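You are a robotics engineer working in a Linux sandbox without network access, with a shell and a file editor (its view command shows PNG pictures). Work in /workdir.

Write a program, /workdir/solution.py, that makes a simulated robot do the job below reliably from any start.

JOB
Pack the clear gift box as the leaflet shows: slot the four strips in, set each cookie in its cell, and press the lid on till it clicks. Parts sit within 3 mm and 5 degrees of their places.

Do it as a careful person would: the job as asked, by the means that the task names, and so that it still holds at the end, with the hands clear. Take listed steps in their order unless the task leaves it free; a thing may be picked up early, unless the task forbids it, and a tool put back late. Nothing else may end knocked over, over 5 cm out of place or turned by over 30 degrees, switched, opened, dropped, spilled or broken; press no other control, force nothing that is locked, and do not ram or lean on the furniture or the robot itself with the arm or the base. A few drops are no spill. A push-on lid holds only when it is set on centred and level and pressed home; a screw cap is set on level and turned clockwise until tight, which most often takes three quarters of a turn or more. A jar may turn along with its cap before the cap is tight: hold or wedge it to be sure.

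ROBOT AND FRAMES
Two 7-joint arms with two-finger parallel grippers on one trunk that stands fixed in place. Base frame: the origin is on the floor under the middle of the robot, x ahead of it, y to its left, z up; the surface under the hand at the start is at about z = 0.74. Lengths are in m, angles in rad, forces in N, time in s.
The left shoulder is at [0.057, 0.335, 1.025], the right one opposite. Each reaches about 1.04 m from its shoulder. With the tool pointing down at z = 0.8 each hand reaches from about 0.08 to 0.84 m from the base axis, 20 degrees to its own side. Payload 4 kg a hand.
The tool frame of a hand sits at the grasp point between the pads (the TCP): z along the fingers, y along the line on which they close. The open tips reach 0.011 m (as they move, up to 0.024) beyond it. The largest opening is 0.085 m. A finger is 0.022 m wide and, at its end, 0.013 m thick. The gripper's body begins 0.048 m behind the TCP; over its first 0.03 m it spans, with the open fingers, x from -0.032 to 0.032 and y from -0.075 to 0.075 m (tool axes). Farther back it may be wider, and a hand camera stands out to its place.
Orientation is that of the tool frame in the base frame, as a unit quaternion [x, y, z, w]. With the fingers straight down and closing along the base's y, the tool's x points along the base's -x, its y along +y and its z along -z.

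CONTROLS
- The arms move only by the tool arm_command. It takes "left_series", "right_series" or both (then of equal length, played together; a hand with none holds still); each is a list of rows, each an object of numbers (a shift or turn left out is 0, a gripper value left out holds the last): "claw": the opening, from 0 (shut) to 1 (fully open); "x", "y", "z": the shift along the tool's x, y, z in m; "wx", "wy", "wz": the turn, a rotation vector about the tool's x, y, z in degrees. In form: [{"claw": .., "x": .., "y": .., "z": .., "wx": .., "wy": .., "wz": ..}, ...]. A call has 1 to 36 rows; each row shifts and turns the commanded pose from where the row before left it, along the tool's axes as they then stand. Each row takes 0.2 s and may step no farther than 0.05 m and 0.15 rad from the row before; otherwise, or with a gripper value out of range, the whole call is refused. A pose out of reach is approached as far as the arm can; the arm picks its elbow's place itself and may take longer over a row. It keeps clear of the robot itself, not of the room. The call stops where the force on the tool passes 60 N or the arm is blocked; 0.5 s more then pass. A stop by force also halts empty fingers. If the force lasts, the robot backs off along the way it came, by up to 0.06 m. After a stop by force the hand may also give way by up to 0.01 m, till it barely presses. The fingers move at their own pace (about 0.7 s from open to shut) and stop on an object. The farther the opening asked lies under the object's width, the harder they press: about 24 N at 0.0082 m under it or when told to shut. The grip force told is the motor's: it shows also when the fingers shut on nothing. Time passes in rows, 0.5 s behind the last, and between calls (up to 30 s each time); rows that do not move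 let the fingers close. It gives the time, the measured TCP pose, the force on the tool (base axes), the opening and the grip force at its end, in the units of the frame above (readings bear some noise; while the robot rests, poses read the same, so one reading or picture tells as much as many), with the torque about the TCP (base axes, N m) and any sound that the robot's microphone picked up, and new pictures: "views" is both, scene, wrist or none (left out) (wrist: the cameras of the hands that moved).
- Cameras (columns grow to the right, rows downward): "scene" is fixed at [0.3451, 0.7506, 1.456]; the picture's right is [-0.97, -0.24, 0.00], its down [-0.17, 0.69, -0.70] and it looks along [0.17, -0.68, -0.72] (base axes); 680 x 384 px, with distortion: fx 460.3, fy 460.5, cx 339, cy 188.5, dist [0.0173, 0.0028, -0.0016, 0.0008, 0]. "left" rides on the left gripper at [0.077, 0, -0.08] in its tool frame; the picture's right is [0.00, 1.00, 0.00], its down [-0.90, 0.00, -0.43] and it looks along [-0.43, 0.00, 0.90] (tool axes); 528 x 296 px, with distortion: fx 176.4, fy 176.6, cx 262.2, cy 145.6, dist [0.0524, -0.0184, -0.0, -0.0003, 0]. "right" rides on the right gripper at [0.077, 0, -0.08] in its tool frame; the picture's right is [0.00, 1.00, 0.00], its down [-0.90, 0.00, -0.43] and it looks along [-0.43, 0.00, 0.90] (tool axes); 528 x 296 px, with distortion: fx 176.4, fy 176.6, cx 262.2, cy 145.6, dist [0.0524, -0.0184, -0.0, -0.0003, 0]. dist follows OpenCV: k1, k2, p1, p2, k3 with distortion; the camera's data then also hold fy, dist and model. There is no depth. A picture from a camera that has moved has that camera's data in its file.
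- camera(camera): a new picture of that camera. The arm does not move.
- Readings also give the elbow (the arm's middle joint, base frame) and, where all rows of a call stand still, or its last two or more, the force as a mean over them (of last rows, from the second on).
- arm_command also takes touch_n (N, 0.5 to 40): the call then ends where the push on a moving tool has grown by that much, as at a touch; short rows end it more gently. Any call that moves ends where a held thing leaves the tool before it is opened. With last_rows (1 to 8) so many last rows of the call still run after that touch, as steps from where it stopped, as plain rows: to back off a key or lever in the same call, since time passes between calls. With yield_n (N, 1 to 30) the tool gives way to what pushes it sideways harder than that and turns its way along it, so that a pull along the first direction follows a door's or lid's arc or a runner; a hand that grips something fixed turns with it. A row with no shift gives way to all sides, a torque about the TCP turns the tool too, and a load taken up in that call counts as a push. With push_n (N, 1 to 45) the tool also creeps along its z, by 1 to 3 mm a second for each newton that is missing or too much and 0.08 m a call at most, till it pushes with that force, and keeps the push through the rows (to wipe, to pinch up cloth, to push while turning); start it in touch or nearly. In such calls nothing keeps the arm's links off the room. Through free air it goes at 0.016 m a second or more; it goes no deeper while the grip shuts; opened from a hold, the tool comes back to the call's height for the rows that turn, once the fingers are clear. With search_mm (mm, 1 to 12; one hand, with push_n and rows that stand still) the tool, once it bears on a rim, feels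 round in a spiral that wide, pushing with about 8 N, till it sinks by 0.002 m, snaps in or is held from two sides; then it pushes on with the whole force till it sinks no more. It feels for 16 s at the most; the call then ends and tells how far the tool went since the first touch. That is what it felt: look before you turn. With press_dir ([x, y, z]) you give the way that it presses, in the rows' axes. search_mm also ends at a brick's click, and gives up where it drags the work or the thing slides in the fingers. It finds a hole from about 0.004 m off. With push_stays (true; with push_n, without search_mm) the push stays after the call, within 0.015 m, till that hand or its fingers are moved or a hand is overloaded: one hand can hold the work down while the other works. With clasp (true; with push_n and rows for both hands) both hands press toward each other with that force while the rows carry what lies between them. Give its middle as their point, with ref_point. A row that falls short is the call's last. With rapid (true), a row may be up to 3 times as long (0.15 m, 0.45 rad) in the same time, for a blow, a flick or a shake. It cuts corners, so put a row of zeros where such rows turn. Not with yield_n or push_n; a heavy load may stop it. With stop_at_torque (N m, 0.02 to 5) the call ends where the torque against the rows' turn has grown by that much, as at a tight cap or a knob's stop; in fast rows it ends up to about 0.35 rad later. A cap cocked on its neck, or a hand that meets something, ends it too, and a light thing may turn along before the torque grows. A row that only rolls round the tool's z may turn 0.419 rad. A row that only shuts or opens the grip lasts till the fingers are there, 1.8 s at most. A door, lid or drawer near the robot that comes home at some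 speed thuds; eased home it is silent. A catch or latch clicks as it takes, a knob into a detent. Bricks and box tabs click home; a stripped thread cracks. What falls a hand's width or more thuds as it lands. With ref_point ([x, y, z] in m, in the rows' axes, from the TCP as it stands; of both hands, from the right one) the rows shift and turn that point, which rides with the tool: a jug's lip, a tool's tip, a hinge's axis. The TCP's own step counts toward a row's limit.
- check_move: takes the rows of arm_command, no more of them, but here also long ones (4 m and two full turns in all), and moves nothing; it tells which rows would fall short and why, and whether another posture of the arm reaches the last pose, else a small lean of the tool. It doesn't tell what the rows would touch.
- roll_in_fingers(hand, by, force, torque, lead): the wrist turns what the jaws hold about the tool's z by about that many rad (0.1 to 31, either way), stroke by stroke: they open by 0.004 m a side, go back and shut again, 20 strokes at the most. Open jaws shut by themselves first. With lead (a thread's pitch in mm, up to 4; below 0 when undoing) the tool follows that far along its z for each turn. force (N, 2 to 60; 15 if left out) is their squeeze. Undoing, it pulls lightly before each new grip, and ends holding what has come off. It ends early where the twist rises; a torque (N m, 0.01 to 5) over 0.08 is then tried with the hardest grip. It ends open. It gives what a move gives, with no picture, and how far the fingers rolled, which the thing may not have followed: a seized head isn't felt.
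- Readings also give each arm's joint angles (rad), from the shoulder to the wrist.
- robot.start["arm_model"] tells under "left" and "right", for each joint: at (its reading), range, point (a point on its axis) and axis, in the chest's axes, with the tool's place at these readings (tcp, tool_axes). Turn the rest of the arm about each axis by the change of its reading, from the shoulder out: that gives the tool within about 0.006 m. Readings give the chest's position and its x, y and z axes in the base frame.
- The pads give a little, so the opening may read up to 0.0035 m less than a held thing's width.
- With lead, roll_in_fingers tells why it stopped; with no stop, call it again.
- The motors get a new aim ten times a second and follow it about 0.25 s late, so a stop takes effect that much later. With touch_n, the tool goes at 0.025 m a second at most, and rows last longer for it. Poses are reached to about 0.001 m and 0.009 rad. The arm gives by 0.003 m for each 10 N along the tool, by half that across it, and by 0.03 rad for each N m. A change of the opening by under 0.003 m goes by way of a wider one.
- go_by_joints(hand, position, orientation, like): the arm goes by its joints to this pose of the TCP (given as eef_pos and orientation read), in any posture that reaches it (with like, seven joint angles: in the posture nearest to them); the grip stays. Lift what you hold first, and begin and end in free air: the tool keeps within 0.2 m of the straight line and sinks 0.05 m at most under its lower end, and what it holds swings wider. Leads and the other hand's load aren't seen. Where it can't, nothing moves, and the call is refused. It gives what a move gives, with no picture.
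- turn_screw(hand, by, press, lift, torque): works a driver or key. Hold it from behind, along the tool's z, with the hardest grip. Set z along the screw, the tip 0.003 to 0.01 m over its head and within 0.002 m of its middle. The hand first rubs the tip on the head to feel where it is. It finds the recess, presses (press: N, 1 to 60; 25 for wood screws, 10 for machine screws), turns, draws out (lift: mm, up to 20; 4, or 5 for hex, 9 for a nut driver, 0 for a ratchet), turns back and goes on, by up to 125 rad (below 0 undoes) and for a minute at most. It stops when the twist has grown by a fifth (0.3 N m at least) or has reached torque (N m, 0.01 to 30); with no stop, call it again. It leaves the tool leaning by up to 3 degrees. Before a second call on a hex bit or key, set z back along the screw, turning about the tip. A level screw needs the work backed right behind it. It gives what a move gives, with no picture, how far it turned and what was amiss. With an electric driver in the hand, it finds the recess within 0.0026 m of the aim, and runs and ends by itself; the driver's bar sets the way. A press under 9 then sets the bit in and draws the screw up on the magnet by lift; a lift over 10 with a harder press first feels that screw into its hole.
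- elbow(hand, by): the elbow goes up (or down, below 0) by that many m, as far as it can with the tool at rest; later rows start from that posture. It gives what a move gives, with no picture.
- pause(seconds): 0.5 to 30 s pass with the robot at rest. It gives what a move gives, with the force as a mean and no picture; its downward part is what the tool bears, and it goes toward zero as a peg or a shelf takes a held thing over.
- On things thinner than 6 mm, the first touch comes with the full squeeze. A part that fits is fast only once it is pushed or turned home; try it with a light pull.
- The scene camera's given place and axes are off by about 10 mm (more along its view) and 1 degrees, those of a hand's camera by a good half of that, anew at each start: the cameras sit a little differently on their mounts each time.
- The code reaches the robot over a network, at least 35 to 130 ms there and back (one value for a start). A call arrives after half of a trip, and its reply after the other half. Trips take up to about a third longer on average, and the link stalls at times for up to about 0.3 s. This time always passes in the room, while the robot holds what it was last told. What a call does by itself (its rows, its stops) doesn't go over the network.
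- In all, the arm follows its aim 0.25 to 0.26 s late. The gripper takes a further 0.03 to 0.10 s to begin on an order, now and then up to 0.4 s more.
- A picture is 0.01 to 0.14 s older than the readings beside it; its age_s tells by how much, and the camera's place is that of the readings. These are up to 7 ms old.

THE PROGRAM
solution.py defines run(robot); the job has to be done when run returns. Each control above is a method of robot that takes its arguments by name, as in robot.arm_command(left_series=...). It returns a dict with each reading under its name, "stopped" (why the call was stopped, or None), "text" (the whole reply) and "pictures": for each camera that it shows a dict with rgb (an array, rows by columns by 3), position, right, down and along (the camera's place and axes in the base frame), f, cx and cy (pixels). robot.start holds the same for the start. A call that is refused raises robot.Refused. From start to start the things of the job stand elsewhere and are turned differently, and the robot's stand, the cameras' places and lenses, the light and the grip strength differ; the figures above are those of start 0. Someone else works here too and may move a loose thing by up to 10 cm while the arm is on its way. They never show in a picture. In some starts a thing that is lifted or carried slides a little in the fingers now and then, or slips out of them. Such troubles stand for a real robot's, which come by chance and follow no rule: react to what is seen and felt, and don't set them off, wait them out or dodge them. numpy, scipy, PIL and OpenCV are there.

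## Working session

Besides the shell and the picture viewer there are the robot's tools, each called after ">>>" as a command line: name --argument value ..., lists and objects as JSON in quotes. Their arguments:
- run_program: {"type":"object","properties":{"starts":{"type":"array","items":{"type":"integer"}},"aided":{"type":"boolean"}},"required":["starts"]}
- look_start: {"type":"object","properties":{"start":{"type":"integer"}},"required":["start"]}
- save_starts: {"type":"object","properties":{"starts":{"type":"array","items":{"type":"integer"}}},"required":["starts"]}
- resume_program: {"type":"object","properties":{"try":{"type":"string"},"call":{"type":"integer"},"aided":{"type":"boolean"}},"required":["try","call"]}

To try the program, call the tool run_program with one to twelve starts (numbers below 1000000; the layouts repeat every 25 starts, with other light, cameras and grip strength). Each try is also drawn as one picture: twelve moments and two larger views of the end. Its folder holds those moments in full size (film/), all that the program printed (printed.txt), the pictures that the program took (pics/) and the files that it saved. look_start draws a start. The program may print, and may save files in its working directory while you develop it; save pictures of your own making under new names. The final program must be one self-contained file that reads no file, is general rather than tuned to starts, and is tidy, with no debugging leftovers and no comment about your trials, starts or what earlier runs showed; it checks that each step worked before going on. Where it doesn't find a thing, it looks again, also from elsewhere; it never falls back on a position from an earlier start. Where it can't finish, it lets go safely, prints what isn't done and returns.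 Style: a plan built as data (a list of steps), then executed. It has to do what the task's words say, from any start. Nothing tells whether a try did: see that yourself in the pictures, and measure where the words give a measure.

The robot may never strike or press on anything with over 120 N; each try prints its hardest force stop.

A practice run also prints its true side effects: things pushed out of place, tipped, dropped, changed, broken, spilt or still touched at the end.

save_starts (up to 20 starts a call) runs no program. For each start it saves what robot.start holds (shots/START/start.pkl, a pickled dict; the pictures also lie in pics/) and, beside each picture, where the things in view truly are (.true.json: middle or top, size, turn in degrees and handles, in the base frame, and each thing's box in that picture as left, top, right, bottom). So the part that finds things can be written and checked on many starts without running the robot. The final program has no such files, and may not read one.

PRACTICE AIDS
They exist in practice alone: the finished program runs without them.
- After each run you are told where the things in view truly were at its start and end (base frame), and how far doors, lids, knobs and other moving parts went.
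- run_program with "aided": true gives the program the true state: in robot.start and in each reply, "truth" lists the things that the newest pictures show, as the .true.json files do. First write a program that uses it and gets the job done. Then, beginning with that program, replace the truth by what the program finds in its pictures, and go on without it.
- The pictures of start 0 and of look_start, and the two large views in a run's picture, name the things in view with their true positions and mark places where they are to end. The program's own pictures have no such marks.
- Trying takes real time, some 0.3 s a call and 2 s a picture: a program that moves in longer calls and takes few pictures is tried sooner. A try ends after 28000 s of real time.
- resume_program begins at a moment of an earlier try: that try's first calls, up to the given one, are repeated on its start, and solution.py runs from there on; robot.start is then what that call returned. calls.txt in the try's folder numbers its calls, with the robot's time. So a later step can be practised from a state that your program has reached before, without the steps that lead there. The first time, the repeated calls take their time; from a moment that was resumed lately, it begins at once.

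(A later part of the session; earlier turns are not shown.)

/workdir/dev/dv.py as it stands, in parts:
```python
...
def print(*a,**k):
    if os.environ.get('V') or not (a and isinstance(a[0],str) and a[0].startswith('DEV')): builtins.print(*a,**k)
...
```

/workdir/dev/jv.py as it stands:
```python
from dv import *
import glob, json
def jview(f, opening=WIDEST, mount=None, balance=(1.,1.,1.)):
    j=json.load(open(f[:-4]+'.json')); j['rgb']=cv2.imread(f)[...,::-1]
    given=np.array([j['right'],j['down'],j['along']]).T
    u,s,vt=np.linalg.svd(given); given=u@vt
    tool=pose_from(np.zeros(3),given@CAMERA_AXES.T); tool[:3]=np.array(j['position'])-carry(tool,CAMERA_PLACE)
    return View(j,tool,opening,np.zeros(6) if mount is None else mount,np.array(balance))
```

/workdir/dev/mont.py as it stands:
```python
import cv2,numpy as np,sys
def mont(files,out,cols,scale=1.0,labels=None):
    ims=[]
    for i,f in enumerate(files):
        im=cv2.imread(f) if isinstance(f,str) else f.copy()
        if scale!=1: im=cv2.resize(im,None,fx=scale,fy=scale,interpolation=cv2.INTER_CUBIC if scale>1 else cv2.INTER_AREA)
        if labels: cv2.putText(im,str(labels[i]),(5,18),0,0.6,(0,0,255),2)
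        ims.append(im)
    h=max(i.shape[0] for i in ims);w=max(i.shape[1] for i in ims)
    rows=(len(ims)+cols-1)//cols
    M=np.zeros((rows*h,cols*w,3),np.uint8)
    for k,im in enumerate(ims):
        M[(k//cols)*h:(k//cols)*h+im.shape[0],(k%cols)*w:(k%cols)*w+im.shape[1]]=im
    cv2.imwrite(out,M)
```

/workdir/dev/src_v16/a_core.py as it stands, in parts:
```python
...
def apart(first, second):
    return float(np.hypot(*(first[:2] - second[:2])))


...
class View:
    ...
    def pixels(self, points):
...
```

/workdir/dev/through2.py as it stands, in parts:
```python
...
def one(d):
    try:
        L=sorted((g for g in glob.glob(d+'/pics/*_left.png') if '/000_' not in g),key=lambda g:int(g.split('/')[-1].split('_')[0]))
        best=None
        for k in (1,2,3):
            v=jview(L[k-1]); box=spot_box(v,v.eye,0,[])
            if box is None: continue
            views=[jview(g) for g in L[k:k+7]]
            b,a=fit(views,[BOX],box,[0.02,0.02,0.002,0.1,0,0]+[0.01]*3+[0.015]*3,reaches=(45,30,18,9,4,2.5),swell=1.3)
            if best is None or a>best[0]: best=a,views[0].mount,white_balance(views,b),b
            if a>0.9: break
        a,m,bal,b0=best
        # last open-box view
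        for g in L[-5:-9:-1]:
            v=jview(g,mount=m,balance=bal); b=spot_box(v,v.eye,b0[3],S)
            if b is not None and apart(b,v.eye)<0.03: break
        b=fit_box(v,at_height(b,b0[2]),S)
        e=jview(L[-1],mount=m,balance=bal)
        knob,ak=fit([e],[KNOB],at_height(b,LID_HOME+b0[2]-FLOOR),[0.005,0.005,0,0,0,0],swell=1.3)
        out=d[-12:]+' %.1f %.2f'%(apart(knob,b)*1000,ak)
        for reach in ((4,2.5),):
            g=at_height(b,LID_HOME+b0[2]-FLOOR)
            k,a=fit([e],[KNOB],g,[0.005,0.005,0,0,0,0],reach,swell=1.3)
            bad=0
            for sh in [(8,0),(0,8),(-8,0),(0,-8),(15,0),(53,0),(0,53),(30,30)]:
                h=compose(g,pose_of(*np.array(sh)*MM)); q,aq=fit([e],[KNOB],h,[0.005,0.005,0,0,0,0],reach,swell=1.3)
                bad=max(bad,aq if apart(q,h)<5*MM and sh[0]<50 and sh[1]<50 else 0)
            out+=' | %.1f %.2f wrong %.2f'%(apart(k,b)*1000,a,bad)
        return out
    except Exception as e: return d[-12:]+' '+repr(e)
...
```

>>> run_program --starts '[560,561,562,563,564,565,566,567,568,569,570,571]'

```text
start 560: the program ran to its end; ended at 604 s after 271 calls; force stops 0; side effects: none; picture: runs/065_start560/film.png
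truly, at the start (base frame, m): clear gift box middle [0.469, 0.145, 0.758], turned 169.0 degrees; red divider strip middle [0.647, 0.21, 0.76], turned -82.0 degrees; red divider strip middle [0.679, 0.215, 0.76], turned -82.0 degrees; red divider strip middle [0.712, 0.22, 0.76], turned -82.0 degrees; red divider strip middle [0.745, 0.224, 0.76], turned -82.0 degrees; white sugar cookie middle [0.631, 0.063, 0.753], turned 63.0 degrees; yellow pineapple cookie middle [0.371, -0.046, 0.753], turned -52.0 degrees; yellow pineapple cookie middle [0.475, -0.071, 0.757], turned 96.0 degrees; yellow pineapple cookie middle [0.433, -0.184, 0.753], turned 121.0 degrees; yellow pineapple cookie middle [0.681, -0.028, 0.757], turned 26.0 degrees; brown cocoa cookie middle [0.748, -0.173, 0.753], turned 120.0 degrees; brown cocoa cookie middle [0.526, -0.169, 0.753], turned 112.0 degrees; brown cocoa cookie middle [0.554, -0.061, 0.757], turned -141.0 degrees; brown cocoa cookie middle [0.676, -0.189, 0.753], turned 29.0 degrees; clear square lid middle [0.464, 0.364, 0.76], turned 81.0 degrees; yellow fluted disc middle [0.447, -0.281, 0.761], turned -90.0 degrees
truly, at the end (base frame, m): clear gift box middle [0.469, 0.143, 0.758], turned 170.0 degrees; red divider strip middle [0.443, 0.148, 0.756], turned -100.0 degrees; red divider strip middle [0.495, 0.139, 0.756], turned -100.0 degrees; red divider strip middle [0.474, 0.17, 0.756], turned -10.0 degrees; red divider strip middle [0.465, 0.117, 0.756], turned -10.0 degrees; white sugar cookie middle [0.469, 0.143, 0.757], turned 65.0 degrees; yellow pineapple cookie middle [0.478, 0.196, 0.757], turned 9.0 degrees; yellow pineapple cookie middle [0.416, 0.153, 0.757], turned 150.0 degrees; yellow pineapple cookie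 middle [0.459, 0.09, 0.757], turned 62.0 degrees; yellow pineapple cookie middle [0.522, 0.134, 0.757], turned 47.0 degrees; brown cocoa cookie middle [0.427, 0.206, 0.757], turned 115.0 degrees; brown cocoa cookie middle [0.408, 0.101, 0.757], turned 115.0 degrees; brown cocoa cookie middle [0.531, 0.186, 0.757], turned -135.0 degrees; brown cocoa cookie middle [0.512, 0.082, 0.757], turned 33.0 degrees; clear square lid middle [0.469, 0.143, 0.787], turned 80.0 degrees; green dotted ring middle [0.447, -0.453, 0.765], turned -90.0 degrees
The box is packed and shut.

start 561: the program ran to its end; ended at 717 s after 305 calls; force stops 0; side effects: none; picture: runs/065_start561/film.png
truly, at the start (base frame, m): clear gift box middle [0.502, 0.184, 0.758], turned -6.0 degrees; red divider strip middle [0.684, 0.332, 0.76], turned -98.0 degrees; red divider strip middle [0.716, 0.327, 0.76], turned -98.0 degrees; red divider strip middle [0.749, 0.322, 0.76], turned -98.0 degrees; red divider strip middle [0.782, 0.318, 0.76], turned -98.0 degrees; white sugar cookie middle [0.573, -0.13, 0.753], turned 160.0 degrees; yellow pineapple cookie middle [0.593, 0.029, 0.757], turned 145.0 degrees; yellow pineapple cookie middle [0.753, 0.023, 0.757], turned 77.0 degrees; yellow pineapple cookie middle [0.824, -0.102, 0.753], turned -50.0 degrees; yellow pineapple cookie middle [0.663, 0.042, 0.757], turned 27.0 degrees; brown cocoa cookie middle [0.66, -0.159, 0.753], turned -93.0 degrees; brown cocoa cookie middle [0.757, -0.151, 0.753], turned 155.0 degrees; brown cocoa cookie middle [0.732, 0.154, 0.753], turned 142.0 degrees; brown cocoa cookie middle [0.792, 0.091, 0.753], turned -90.0 degrees; clear square lid middle [0.526, 0.402, 0.76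], turned -77.0 degrees; green dotted ring middle [0.497, -0.403, 0.765], turned -90.0 degrees
truly, at the end (base frame, m): clear gift box middle [0.504, 0.183, 0.758], turned -6.0 degrees; red divider strip middle [0.53, 0.18, 0.756], turned -96.0 degrees; red divider strip middle [0.477, 0.186, 0.756], turned -96.0 degrees; red divider strip middle [0.506, 0.209, 0.756], turned 174.0 degrees; red divider strip middle [0.501, 0.156, 0.756], turned 174.0 degrees; yellow pineapple cookie middle [0.557, 0.178, 0.757], turned -151.0 degrees; yellow pineapple cookie middle [0.451, 0.189, 0.757], turned 130.0 degrees; yellow pineapple cookie middle [0.511, 0.237, 0.757], turned -4.0 degrees; yellow pineapple cookie middle [0.498, 0.131, 0.757], turned 95.0 degrees; brown cocoa cookie middle [0.562, 0.23, 0.757], turned -95.0 degrees; brown cocoa cookie middle [0.456, 0.241, 0.757], turned 158.0 degrees; brown cocoa cookie middle [0.444, 0.136, 0.757], turned 137.0 degrees; brown cocoa cookie middle [0.549, 0.125, 0.757], turned -93.0 degrees; clear square lid middle [0.504, 0.183, 0.787], turned -96.0 degrees; green dotted ring middle [0.497, -0.403, 0.765], turned -90.0 degrees; yellow fluted disc middle [0.497, -0.317, 0.761], turned -90.0 degrees
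The box is packed and shut.

start 562: the program ran to its end; ended at 621 s after 277 calls; force stops 0; side effects: none; picture: runs/065_start562/film.png
truly, at the start (base frame, m): clear gift box middle [0.364, 0.137, 0.758], turned -91.0 degrees; red divider strip middle [0.503, 0.21, 0.76], turned -93.0 degrees; red divider strip middle [0.536, 0.208, 0.76], turned -93.0 degrees; red divider strip middle [0.569, 0.206, 0.76], turned -93.0 degrees; red divider strip middle [0.602, 0.205, 0.76], turned -93.0 degrees; white sugar cookie middle [0.578, 0.035, 0.753], turned 36.0 degrees; yellow pineapple cookie middle [0.277, -0.083, 0.753], turned -114.0 degrees; yellow pineapple cookie middle [0.463, -0.152, 0.753], turned -174.0 degrees; yellow pineapple cookie middle [0.364, -0.079, 0.757], turned -62.0 degrees; yellow pineapple cookie middle [0.501, 0.062, 0.753], turned -55.0 degrees; brown cocoa cookie middle [0.527, -0.195, 0.753], turned 105.0 degrees; brown cocoa cookie middle [0.519, -0.03, 0.757], turned -95.0 degrees; brown cocoa cookie middle [0.328, -0.017, 0.757], turned 121.0 degrees; brown cocoa cookie middle [0.56, 0.093, 0.753], turned 90.0 degrees; clear square lid middle [0.37, 0.409, 0.76], turned 167.0 degrees; long cookie tray middle [0.458, -0.057, 0.744], turned -90.0 degrees
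truly, at the end (base frame, m): clear gift box middle [0.363, 0.135, 0.758], turned -91.0 degrees; red divider strip middle [0.336, 0.135, 0.756], turned -91.0 degrees; red divider strip middle [0.389, 0.134, 0.756], turned -91.0 degrees; red divider strip middle [0.363, 0.161, 0.756], turned 179.0 degrees; red divider strip middle [0.362, 0.108, 0.756], turned 179.0 degrees; white sugar cookie middle [0.363, 0.135, 0.757], turned 40.0 degrees; yellow pineapple cookie middle [0.364, 0.188, 0.757], turned -176.0 degrees; yellow pineapple cookie middle [0.362, 0.081, 0.757], turned -170.0 degrees; yellow pineapple cookie middle [0.417, 0.133, 0.757], turned 9.0 degrees; yellow pineapple cookie middle [0.31, 0.137, 0.757], turned -87.0 degrees; brown cocoa cookie middle [0.311, 0.187, 0.757], turned 119.0 degrees; brown cocoa cookie middle [0.416, 0.081, 0.757], turned -100.0 degrees; brown cocoa cookie middle [0.418, 0.186, 0.757], turned 119.0 degrees; brown cocoa cookie middle [0.31, 0.082, 0.757], turned 96.0 degrees; clear square lid middle [0.363, 0.135, 0.787], turned 179.0 degrees; green dotted ring middle [0.347, -0.453, 0.765], turned -90.0 degrees
The box is packed and shut.

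start 563: the program ran to its end; ended at 725 s after 312 calls; force stops 0; side effects: none; picture: runs/065_start563/film.png
truly, at the start (base frame, m): clear gift box middle [0.533, 0.197, 0.758], turned -97.0 degrees; red divider strip middle [0.685, 0.312, 0.76], turned -61.0 degrees; red divider strip middle [0.714, 0.328, 0.76], turned -61.0 degrees; red divider strip middle [0.743, 0.344, 0.76], turned -61.0 degrees; red divider strip middle [0.771, 0.36, 0.76], turned -61.0 degrees; white sugar cookie middle [0.68, 0.172, 0.753], turned 41.0 degrees; yellow pineapple cookie middle [0.532, 0.041, 0.757], turned 162.0 degrees; yellow pineapple cookie middle [0.641, -0.155, 0.753], turned 5.0 degrees; yellow pineapple cookie middle [0.522, -0.137, 0.753], turned -165.0 degrees; yellow pineapple cookie middle [0.694, -0.139, 0.753], turned 96.0 degrees; brown cocoa cookie middle [0.453, -0.114, 0.753], turned -118.0 degrees; brown cocoa cookie middle [0.832, -0.093, 0.753], turned 104.0 degrees; brown cocoa cookie middle [0.637, 0.005, 0.757], turned -32.0 degrees; brown cocoa cookie middle [0.742, 0.105, 0.753], turned 3.0 degrees; clear square lid middle [0.512, 0.498, 0.76], turned -83.0 degrees; yellow fluted disc middle [0.497, -0.231, 0.761], turned -90.0 degrees
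truly, at the end (base frame, m): clear gift box middle [0.521, 0.267, 0.758], turned -98.0 degrees; red divider strip middle [0.547, 0.264, 0.756], turned -98.0 degrees; red divider strip middle [0.494, 0.271, 0.756], turned -98.0 degrees; red divider strip middle [0.524, 0.294, 0.756], turned -8.0 degrees; red divider strip middle [0.517, 0.241, 0.756], turned -8.0 degrees; white sugar cookie middle [0.522, 0.268, 0.757], turned 40.0 degrees; yellow pineapple cookie middle [0.513, 0.215, 0.757], turned -122.0 degrees; yellow pineapple cookie middle [0.528, 0.32, 0.757], turned 2.0 degrees; yellow pineapple cookie middle [0.468, 0.276, 0.757], turned -155.0 degrees; yellow pineapple cookie middle [0.573, 0.26, 0.757], turned 92.0 degrees; brown cocoa cookie middle [0.461, 0.221, 0.757], turned -116.0 degrees; brown cocoa cookie middle [0.565, 0.208, 0.757], turned 107.0 degrees; brown cocoa cookie middle [0.475, 0.328, 0.757], turned -31.0 degrees; brown cocoa cookie middle [0.581, 0.313, 0.757], turned 2.0 degrees; clear square lid middle [0.521, 0.267, 0.787], turned -98.0 degrees; green dotted ring middle [0.497, -0.403, 0.765], turned -90.0 degrees
measure the right camera on the box: the views of the box disagree
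The box is packed and shut.

start 564: the program ran to its end; ended at 653 s after 283 calls; force stops 0; side effects: none; picture: runs/065_start564/film.png
truly, at the start (base frame, m): 
truly, at the end (base frame, m): clear gift box middle [0.471, 0.026, 0.758], turned -93.0 degrees; red divider strip middle [0.444, 0.028, 0.756], turned -93.0 degrees; red divider strip middle [0.497, 0.025, 0.756], turned -93.0 degrees; red divider strip middle [0.472, 0.053, 0.756], turned -3.0 degrees; red divider strip middle [0.47, 0.0, 0.756], turned -3.0 degrees; white sugar cookie middle [0.471, 0.026, 0.757], turned -143.0 degrees; yellow pineapple cookie middle [0.418, 0.029, 0.757], turned -21.0 degrees; yellow pineapple cookie middle [0.468, -0.027, 0.757], turned -175.0 degrees; yellow pineapple cookie middle [0.524, 0.025, 0.757], turned 132.0 degrees; yellow pineapple cookie middle [0.474, 0.08, 0.757], turned 20.0 degrees; brown cocoa cookie middle [0.414, -0.023, 0.757], turned 82.0 degrees; brown cocoa cookie middle [0.522, -0.029, 0.757], turned -7.0 degrees; brown cocoa cookie middle [0.526, 0.078, 0.757], turned -162.0 degrees; brown cocoa cookie middle [0.419, 0.082, 0.757], turned 139.0 degrees; clear square lid middle [0.471, 0.026, 0.787], turned 87.0 degrees; yellow fluted disc middle [0.447, -0.467, 0.761], turned -90.0 degrees
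The box is packed and shut.

start 565: the program ran to its end; ended at 641 s after 281 calls; force stops 0; side effects: none; picture: runs/065_start565/film.png
truly, at the start (base frame, m): clear gift box middle [0.466, 0.102, 0.758], turned -102.0 degrees; red divider strip middle [0.627, 0.154, 0.76], turned -96.0 degrees; red divider strip middle [0.66, 0.15, 0.76], turned -96.0 degrees; red divider strip middle [0.692, 0.147, 0.76], turned -96.0 degrees; red divider strip middle [0.725, 0.144, 0.76], turned -96.0 degrees; white sugar cookie middle [0.542, -0.24, 0.753], turned 144.0 degrees; yellow pineapple cookie middle [0.377, -0.109, 0.753], turned 114.0 degrees; yellow pineapple cookie middle [0.534, -0.132, 0.757], turned -76.0 degrees; yellow pineapple cookie middle [0.471, -0.106, 0.757], turned 40.0 degrees; yellow pineapple cookie middle [0.787, -0.221, 0.753], turned 96.0 degrees; brown cocoa cookie middle [0.44, -0.232, 0.753], turned -53.0 degrees; brown cocoa cookie middle [0.79, -0.087, 0.753], turned 113.0 degrees; brown cocoa cookie middle [0.605, -0.25, 0.753], turned 94.0 degrees; brown cocoa cookie middle [0.664, 0.025, 0.753], turned 145.0 degrees; clear square lid middle [0.5, 0.369, 0.76], turned 145.0 degrees; blue grooved ring middle [0.533, -0.331, 0.765], turned -90.0 degrees
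truly, at the end (base frame, m): clear gift box middle [0.468, 0.101, 0.758], turned -102.0 degrees; red divider strip middle [0.442, 0.107, 0.756], turned -102.0 degrees; red divider strip middle [0.494, 0.096, 0.756], turned -102.0 degrees; red divider strip middle [0.473, 0.127, 0.756], turned -12.0 degrees; red divider strip middle [0.462, 0.075, 0.756], turned -12.0 degrees; white sugar cookie middle [0.469, 0.101, 0.757], turned 148.0 degrees; yellow pineapple cookie middle [0.52, 0.089, 0.757], turned 116.0 degrees; yellow pineapple cookie middle [0.416, 0.112, 0.757], turned -48.0 degrees; yellow pineapple cookie middle [0.479, 0.153, 0.757], turned -33.0 degrees; yellow pineapple cookie middle [0.457, 0.049, 0.757], turned 95.0 degrees; brown cocoa cookie middle [0.427, 0.164, 0.757], turned -58.0 degrees; brown cocoa cookie middle [0.508, 0.037, 0.757], turned 117.0 degrees; brown cocoa cookie middle [0.531, 0.142, 0.757], turned 96.0 degrees; brown cocoa cookie middle [0.404, 0.06, 0.757], turned 148.0 degrees; clear square lid middle [0.468, 0.101, 0.787], turned 168.0 degrees; green dotted ring middle [0.447, -0.503, 0.765], turned -90.0 degrees
The box is packed and shut.

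start 566: the program ran to its end; ended at 768 s after 326 calls; force stops 0; side effects: none; picture: runs/065_start566/film.png
truly, at the start (base frame, m): clear gift box middle [0.503, 0.126, 0.758], turned 175.0 degrees; red divider strip middle [0.663, 0.232, 0.76], turned -101.0 degrees; red divider strip middle [0.696, 0.226, 0.76], turned -101.0 degrees; red divider strip middle [0.728, 0.22, 0.76], turned -101.0 degrees; red divider strip middle [0.76, 0.213, 0.76], turned -101.0 degrees; white sugar cookie middle [0.413, -0.107, 0.753], turned 69.0 degrees; yellow pineapple cookie middle [0.681, -0.028, 0.757], turned -2.0 degrees; yellow pineapple cookie middle [0.654, -0.179, 0.753], turned -180.0 degrees; yellow pineapple cookie middle [0.765, 0.07, 0.753], turned -58.0 degrees; yellow pineapple cookie middle [0.755, -0.198, 0.753], turned -134.0 degrees; brown cocoa cookie middle [0.577, -0.174, 0.753], turned 66.0 degrees; brown cocoa cookie middle [0.738, -0.066, 0.757], turned -50.0 degrees; brown cocoa cookie middle [0.601, -0.023, 0.757], turned -17.0 degrees; brown cocoa cookie middle [0.659, 0.057, 0.753], turned 46.0 degrees; clear square lid middle [0.516, 0.337, 0.76], turned 171.0 degrees; yellow fluted disc middle [0.497, -0.281, 0.761], turned -90.0 degrees
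truly, at the end (base frame, m): clear gift box middle [0.506, 0.123, 0.758], turned 174.0 degrees; red divider strip middle [0.48, 0.126, 0.756], turned -96.0 degrees; red divider strip middle [0.532, 0.121, 0.756], turned -96.0 degrees; red divider strip middle [0.508, 0.15, 0.756], turned 174.0 degrees; red divider strip middle [0.503, 0.097, 0.756], turned 174.0 degrees; white sugar cookie middle [0.507, 0.124, 0.757], turned 64.0 degrees; yellow pineapple cookie middle [0.559, 0.117, 0.757], turned 56.0 degrees; yellow pineapple cookie middle [0.452, 0.13, 0.757], turned -147.0 degrees; yellow pineapple cookie middle [0.511, 0.177, 0.757], turned 14.0 degrees; yellow pineapple cookie middle [0.5, 0.07, 0.757], turned -127.0 degrees; brown cocoa cookie middle [0.447, 0.076, 0.757], turned 67.0 degrees; brown cocoa cookie middle [0.563, 0.171, 0.757], turned -48.0 degrees; brown cocoa cookie middle [0.553, 0.064, 0.757], turned -18.0 degrees; brown cocoa cookie middle [0.458, 0.183, 0.757], turned 46.0 degrees; clear square lid middle [0.506, 0.123, 0.787], turned 174.0 degrees; green dotted ring middle [0.497, -0.453, 0.765], turned -90.0 degrees
set a yellow cookie in cell (1, 0): the yellow cookie is no longer where it was seen
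The box is packed and shut.

start 567: the program ran to its end; ended at 657 s after 291 calls; force stops 0; side effects: none; picture: runs/065_start567/film.png
truly, at the start (base frame, m): clear gift box middle [0.548, 0.077, 0.758], turned 177.0 degrees; red divider strip middle [0.675, 0.171, 0.76], turned -86.0 degrees; red divider strip middle [0.708, 0.173, 0.76], turned -86.0 degrees; red divider strip middle [0.741, 0.176, 0.76], turned -86.0 degrees; red divider strip middle [0.774, 0.178, 0.76], turned -86.0 degrees; white sugar cookie middle [0.495, -0.192, 0.757], turned -77.0 degrees; yellow pineapple cookie middle [0.611, -0.119, 0.757], turned 19.0 degrees; yellow pineapple cookie middle [0.417, -0.198, 0.753], turned 86.0 degrees; yellow pineapple cookie middle [0.666, -0.289, 0.753], turned 88.0 degrees; yellow pineapple cookie middle [0.509, -0.295, 0.753], turned 90.0 degrees; brown cocoa cookie middle [0.607, -0.193, 0.757], turned -32.0 degrees; brown cocoa cookie middle [0.829, -0.21, 0.753], turned 157.0 degrees; brown cocoa cookie middle [0.774, 0.015, 0.753], turned -33.0 degrees; brown cocoa cookie middle [0.675, -0.035, 0.753], turned -21.0 degrees; clear square lid middle [0.526, 0.294, 0.76], turned -120.0 degrees; long cookie tray middle [0.614, -0.155, 0.744], turned -89.0 degrees
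truly, at the end (base frame, m): 
The box is packed and shut.

start 568: the program ran to its end; ended at 610 s after 273 calls; force stops 0; side effects: none; picture: runs/065_start568/film.png
truly, at the start (base frame, m): clear gift box middle [0.375, 0.081, 0.758], turned -94.0 degrees; red divider strip middle [0.522, 0.186, 0.76], turned -66.0 degrees; red divider strip middle [0.552, 0.2, 0.76], turned -66.0 degrees; red divider strip middle [0.583, 0.213, 0.76], turned -66.0 degrees; red divider strip middle [0.613, 0.227, 0.76], turned -66.0 degrees; white sugar cookie middle [0.525, -0.229, 0.753], turned 33.0 degrees; yellow pineapple cookie middle [0.352, -0.217, 0.753], turned 161.0 degrees; yellow pineapple cookie middle [0.416, -0.055, 0.757], turned -57.0 degrees; yellow pineapple cookie middle [0.329, -0.136, 0.757], turned 45.0 degrees; yellow pineapple cookie middle [0.535, 0.027, 0.753], turned 70.0 degrees; brown cocoa cookie middle [0.403, -0.142, 0.757], turned -54.0 degrees; brown cocoa cookie middle [0.343, -0.064, 0.757], turned -62.0 degrees; brown cocoa cookie middle [0.613, -0.257, 0.753], turned -106.0 degrees; brown cocoa cookie middle [0.521, -0.131, 0.757], turned 61.0 degrees; clear square lid middle [0.353, 0.311, 0.76], turned -169.0 degrees; wooden strip rack middle [0.567, 0.207, 0.749], turned -66.0 degrees
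truly, at the end (base frame, m): clear gift box middle [0.378, 0.081, 0.758], turned -94.0 degrees; red divider strip middle [0.351, 0.083, 0.756], turned -94.0 degrees; red divider strip middle [0.404, 0.079, 0.756], turned -94.0 degrees; red divider strip middle [0.38, 0.108, 0.756], turned -4.0 degrees; red divider strip middle [0.375, 0.055, 0.756], turned -4.0 degrees; white sugar cookie middle [0.377, 0.081, 0.757], turned 39.0 degrees; yellow pineapple cookie middle [0.43, 0.077, 0.757], turned -172.0 degrees; yellow pineapple cookie middle [0.325, 0.085, 0.757], turned -57.0 degrees; yellow pineapple cookie middle [0.381, 0.135, 0.757], turned 51.0 degrees; yellow pineapple cookie middle [0.374, 0.028, 0.757], turned 140.0 degrees; brown cocoa cookie middle [0.433, 0.131, 0.757], turned -57.0 degrees; brown cocoa cookie middle [0.328, 0.138, 0.757], turned -67.0 degrees; brown cocoa cookie middle [0.321, 0.032, 0.757], turned -107.0 degrees; brown cocoa cookie middle [0.426, 0.024, 0.757], turned 55.0 degrees; clear square lid middle [0.378, 0.081, 0.787], turned 176.0 degrees; green dotted ring middle [0.347, -0.503, 0.765], turned -90.0 degrees
The box is packed and shut.

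start 569: the program ran to its end; ended at 714 s after 299 calls; force stops 0; side effects: none; picture: runs/065_start569/film.png
truly, at the start (base frame, m): clear gift box middle [0.512, 0.197, 0.758], turned -85.0 degrees; red divider strip middle [0.663, 0.301, 0.76], turned -87.0 degrees; red divider strip middle [0.696, 0.302, 0.76], turned -87.0 degrees; red divider strip middle [0.729, 0.304, 0.76], turned -87.0 degrees; red divider strip middle [0.762, 0.305, 0.76], turned -87.0 degrees; white sugar cookie middle [0.582, -0.144, 0.753], turned -47.0 degrees; yellow pineapple cookie middle [0.653, -0.13, 0.753], turned -94.0 degrees; yellow pineapple cookie middle [0.409, -0.061, 0.753], turned 154.0 degrees; yellow pineapple cookie middle [0.681, 0.128, 0.753], turned -131.0 degrees; yellow pineapple cookie middle [0.797, 0.157, 0.753], turned -168.0 degrees; brown cocoa cookie middle [0.5, -0.119, 0.753], turned -31.0 degrees; brown cocoa cookie middle [0.636, 0.024, 0.757], turned -123.0 degrees; brown cocoa cookie middle [0.716, -0.126, 0.753], turned 17.0 degrees; brown cocoa cookie middle [0.811, 0.047, 0.753], turned -29.0 degrees; clear square lid middle [0.517, 0.471, 0.76], turned -2.0 degrees; yellow fluted disc middle [0.497, -0.231, 0.761], turned -90.0 degrees
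truly, at the end (base frame, m): clear gift box middle [0.512, 0.197, 0.758], turned -85.0 degrees; red divider strip middle [0.486, 0.194, 0.756], turned -85.0 degrees; red divider strip middle [0.538, 0.199, 0.756], turned -85.0 degrees; red divider strip middle [0.51, 0.223, 0.756], turned -175.0 degrees; red divider strip middle [0.514, 0.17, 0.756], turned -175.0 degrees; white sugar cookie middle [0.512, 0.196, 0.757], turned -47.0 degrees; yellow pineapple cookie middle [0.507, 0.25, 0.757], turned -129.0 degrees; yellow pineapple cookie middle [0.566, 0.202, 0.757], turned 148.0 degrees; yellow pineapple cookie middle [0.519, 0.143, 0.757], turned -73.0 degrees; yellow pineapple cookie middle [0.459, 0.191, 0.757], turned -167.0 degrees; brown cocoa cookie middle [0.569, 0.148, 0.757], turned -38.0 degrees; brown cocoa cookie middle [0.454, 0.246, 0.757], turned -128.0 degrees; brown cocoa cookie middle [0.56, 0.254, 0.757], turned -27.0 degrees; brown cocoa cookie middle [0.463, 0.139, 0.757], turned -25.0 degrees; clear square lid middle [0.512, 0.197, 0.787], turned 5.0 degrees; green dotted ring middle [0.497, -0.403, 0.765], turned -90.0 degrees
The box is packed and shut.

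start 570: the program ran to its end; ended at 747 s after 325 calls; force stops 0; side effects: none; picture: runs/065_start570/film.png
truly, at the start (base frame, m): clear gift box middle [0.426, 0.084, 0.758], turned -112.0 degrees; red divider strip middle [0.588, 0.156, 0.76], turned -83.0 degrees; red divider strip middle [0.621, 0.16, 0.76], turned -83.0 degrees; red divider strip middle [0.654, 0.164, 0.76], turned -83.0 degrees; red divider strip middle [0.687, 0.168, 0.76], turned -83.0 degrees; white sugar cookie middle [0.708, -0.037, 0.753], turned 21.0 degrees; yellow pineapple cookie middle [0.644, 0.035, 0.753], turned 84.0 degrees; yellow pineapple cookie middle [0.586, -0.19, 0.757], turned 76.0 degrees; yellow pineapple cookie middle [0.601, -0.038, 0.753], turned -149.0 degrees; yellow pineapple cookie middle [0.494, -0.282, 0.753], turned 61.0 degrees; brown cocoa cookie middle [0.62, -0.116, 0.757], turned -93.0 degrees; brown cocoa cookie middle [0.386, -0.111, 0.757], turned 47.0 degrees; brown cocoa cookie middle [0.628, -0.256, 0.753], turned -161.0 degrees; brown cocoa cookie middle [0.398, -0.288, 0.753], turned -4.0 degrees; clear square lid middle [0.524, 0.356, 0.76], turned -87.0 degrees; wooden strip rack middle [0.637, 0.162, 0.749], turned -83.0 degrees
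truly, at the end (base frame, m): clear gift box middle [0.43, 0.084, 0.758], turned -112.0 degrees; red divider strip middle [0.405, 0.094, 0.756], turned -112.0 degrees; red divider strip middle [0.454, 0.074, 0.756], turned -112.0 degrees; red divider strip middle [0.439, 0.109, 0.756], turned -22.0 degrees; red divider strip middle [0.42, 0.059, 0.756], turned -22.0 degrees; white sugar cookie middle [0.43, 0.083, 0.757], turned 20.0 degrees; yellow pineapple cookie middle [0.478, 0.064, 0.757], turned 149.0 degrees; yellow pineapple cookie middle [0.38, 0.104, 0.757], turned 116.0 degrees; yellow pineapple cookie middle [0.45, 0.133, 0.757], turned -152.0 degrees; yellow pineapple cookie middle [0.409, 0.036, 0.757], turned 106.0 degrees; brown cocoa cookie middle [0.498, 0.112, 0.757], turned -90.0 degrees; brown cocoa cookie middle [0.459, 0.014, 0.757], turned 54.0 degrees; brown cocoa cookie middle [0.4, 0.152, 0.757], turned -165.0 degrees; brown cocoa cookie middle [0.36, 0.056, 0.757], turned -10.0 degrees; clear square lid middle [0.43, 0.084, 0.787], turned -112.0 degrees; yellow fluted disc middle [0.397, -0.467, 0.761], turned -90.0 degrees
set a yellow cookie in cell (-1, 0): the yellow cookie is no longer where it was seen
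centre the cookie in cell (1, 1): a cookie does not stay in the middle of its cell
The box is packed and shut.

start 571: the program ran to its end; ended at 1328 s after 510 calls; force stops 0; side effects: none; picture: runs/065_start571/film.png
truly, at the start (base frame, m): clear gift box middle [0.528, 0.027, 0.758], turned -86.0 degrees; red divider strip middle [0.659, 0.177, 0.76], turned -88.0 degrees; red divider strip middle [0.692, 0.178, 0.76], turned -88.0 degrees; red divider strip middle [0.725, 0.18, 0.76], turned -88.0 degrees; red divider strip middle [0.758, 0.181, 0.76], turned -88.0 degrees; white sugar cookie middle [0.725, -0.295, 0.753], turned -119.0 degrees; yellow pineapple cookie middle [0.678, -0.114, 0.757], turned -113.0 degrees; yellow pineapple cookie middle [0.403, -0.103, 0.753], turned 26.0 degrees; yellow pineapple cookie middle [0.674, 0.021, 0.753], turned 138.0 degrees; yellow pineapple cookie middle [0.534, -0.185, 0.757], turned -96.0 degrees; brown cocoa cookie middle [0.558, -0.273, 0.753], turned -65.0 degrees; brown cocoa cookie middle [0.727, -0.195, 0.757], turned 105.0 degrees; brown cocoa cookie middle [0.79, 0.004, 0.753], turned 109.0 degrees; brown cocoa cookie middle [0.812, -0.217, 0.753], turned -93.0 degrees; clear square lid middle [0.522, 0.239, 0.76], turned 73.0 degrees; long cookie tray middle [0.608, -0.157, 0.744], turned -90.0 degrees
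truly, at the end (base frame, m): clear gift box middle [0.527, 0.027, 0.758], turned -86.0 degrees; red divider strip middle [0.501, 0.025, 0.756], turned -86.0 degrees; red divider strip middle [0.554, 0.029, 0.756], turned -86.0 degrees; red divider strip middle [0.526, 0.054, 0.756], turned 4.0 degrees; red divider strip middle [0.53, 0.001, 0.756], turned -176.0 degrees; yellow pineapple cookie middle [0.524, 0.081, 0.757], turned 151.0 degrees; yellow pineapple cookie middle [0.532, -0.026, 0.757], turned 124.0 degrees; yellow pineapple cookie middle [0.58, 0.032, 0.757], turned -158.0 degrees; brown cocoa cookie middle [0.472, 0.077, 0.757], turned -65.0 degrees; brown cocoa cookie middle [0.577, 0.085, 0.757], turned 100.0 degrees; brown cocoa cookie middle [0.747, -0.051, 0.753], turned -168.0 degrees; brown cocoa cookie middle [0.583, -0.022, 0.757], turned -98.0 degrees; clear square lid middle [0.522, 0.239, 0.76], turned 73.0 degrees; cocoa dough round middle [0.488, 0.514, 0.758], turned -90.0 degrees; yellow fluted disc middle [0.497, -0.467, 0.761], turned -90.0 degrees; yellow fluted disc middle [0.497, -0.381, 0.761], turned -90.0 degrees
slot in the left strip, notches down: the left arm was stopped: stopped in row 6 (left hand): the held thing left the tool; the commanded pose is now the measured one
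set a brown cookie in cell (1, -1): the right arm was stopped: stopped in row 3 (right hand): the held thing left the tool; the commanded pose is now the measured one
set a brown cookie in cell (-1, -1): no brown cookie was found
set a brown cookie in cell (-1, -1): no brown cookie was found
set a brown cookie in cell (-1, -1): no brown cookie was found
set a brown cookie in cell (-1, -1): no brown cookie was found
set a brown cookie in cell (-1, -1): no brown cookie was found
Not done: set a brown cookie in cell (-1, -1); centre the cookie in cell (-1, -1); check all cookies; press the lid on; check the lid
```

```bash
cd /workdir/dev; ls ../runs/065_start571/pics/*.png | sed 's/.*\///' | tr '\n' ' ' | tail -c 2200; cat > l571.py <<'E'
from dv import *
from jv import jview
R='/workdir/runs/065_start571/pics/'
L=sorted((g for g in glob.glob(R+'*_right.png')+glob.glob(R+'*_left.png')),key=lambda g:int(g.split('/')[-1].split('_')[0]))
c=np.array([0.747,-0.051,0.753]); ims=[]
for g in L:
    n=int(g.split('/')[-1].split('_')[0])
    if n<280: continue
    v=jview(g); p=v.pixels(c[None])[0]
    if apart(v.eye,c)<0.2 and 30<p[0]<498 and 30<p[1]<266:
        im=cv2.getRectSubPix(cv2.imread(g),(60,60),(float(p[0]),float(p[1])))
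        im=cv2.resize(im,None,fx=4,fy=4,interpolation=cv2.INTER_CUBIC); cv2.putText(im,g.split('/')[-1][:-4]+' %.0f'%(apart(v.eye,c)*1000),(5,20),0,0.6,(0,0,255),2); ims.append(im)
print(len(ims)); ims=ims[:24]; ims+=[ims[0]*0]*(-len(ims)%6)
cv2.imwrite('m1.png',np.vstack([np.hstack(ims[i:i+6]) for i in range(0,len(ims),6)]))
E
python l571.py
```

```text
ng 055_left.png 058_left.png 060_left.png 067_left.png 069_left.png 081_left.png 083_left.png 089_left.png 092_left.png 103_left.png 105_left.png 113_left.png 115_left.png 118_left.png 120_left.png 123_left.png 125_left.png 127_left.png 130_left.png 141_left.png 144_left.png 146_left.png 162_left.png 169_left.png 172_left.png 182_left.png 184_left.png 190_left.png 192_left.png 203_right.png 205_right.png 208_right.png 210_right.png 212_right.png 218_right.png 223_right.png 225_right.png 227_right.png 233_right.png 238_right.png 240_right.png 242_right.png 248_right.png 253_right.png 255_right.png 258_right.png 260_right.png 262_right.png 267_right.png 273_right.png 279_right.png 281_right.png 283_right.png 289_right.png 294_right.png 296_right.png 298_right.png 304_right.png 309_right.png 315_right.png 317_right.png 319_right.png 325_right.png 330_right.png 332_right.png 334_right.png 342_right.png 344_right.png 346_right.png 348_right.png 350_right.png 352_right.png 357_right.png 363_right.png 369_right.png 371_right.png 374_left.png 377_left.png 380_right.png 382_right.png 384_right.png 386_right.png 388_right.png 391_right.png 393_right.png 395_right.png 397_right.png 399_right.png 401_right.png 404_right.png 406_right.png 409_left.png 412_left.png 414_left.png 417_right.png 420_right.png 422_right.png 424_right.png 426_right.png 428_right.png 430_right.png 432_right.png 434_right.png 437_right.png 439_right.png 441_right.png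 443_right.png 446_left.png 448_left.png 451_left.png 455_right.png 457_right.png 459_right.png 461_right.png 463_right.png 465_right.png 467_right.png 469_right.png 471_right.png 474_right.png 476_right.png 478_right.png 480_right.png 483_left.png 485_left.png 488_right.png 491_right.png 493_right.png 495_right.png 498_right.png 500_right.png 502_right.png 504_right.png 506_right.png 508_right.png 510_right.png 512_right.png 514_right.png 517_right.png 520_left.png 522_left.png 525_right.png 527_right.png 530_right.png 532_right.png 534_right.png 536_right.png 538_right.png 541_right.png 543_right.png 545_right.png 547_right.png 549_right.png 551_right.png 553_right.png 556_left.png 558_left.png 561_right.png 564_right.png 566_right.png 18
```

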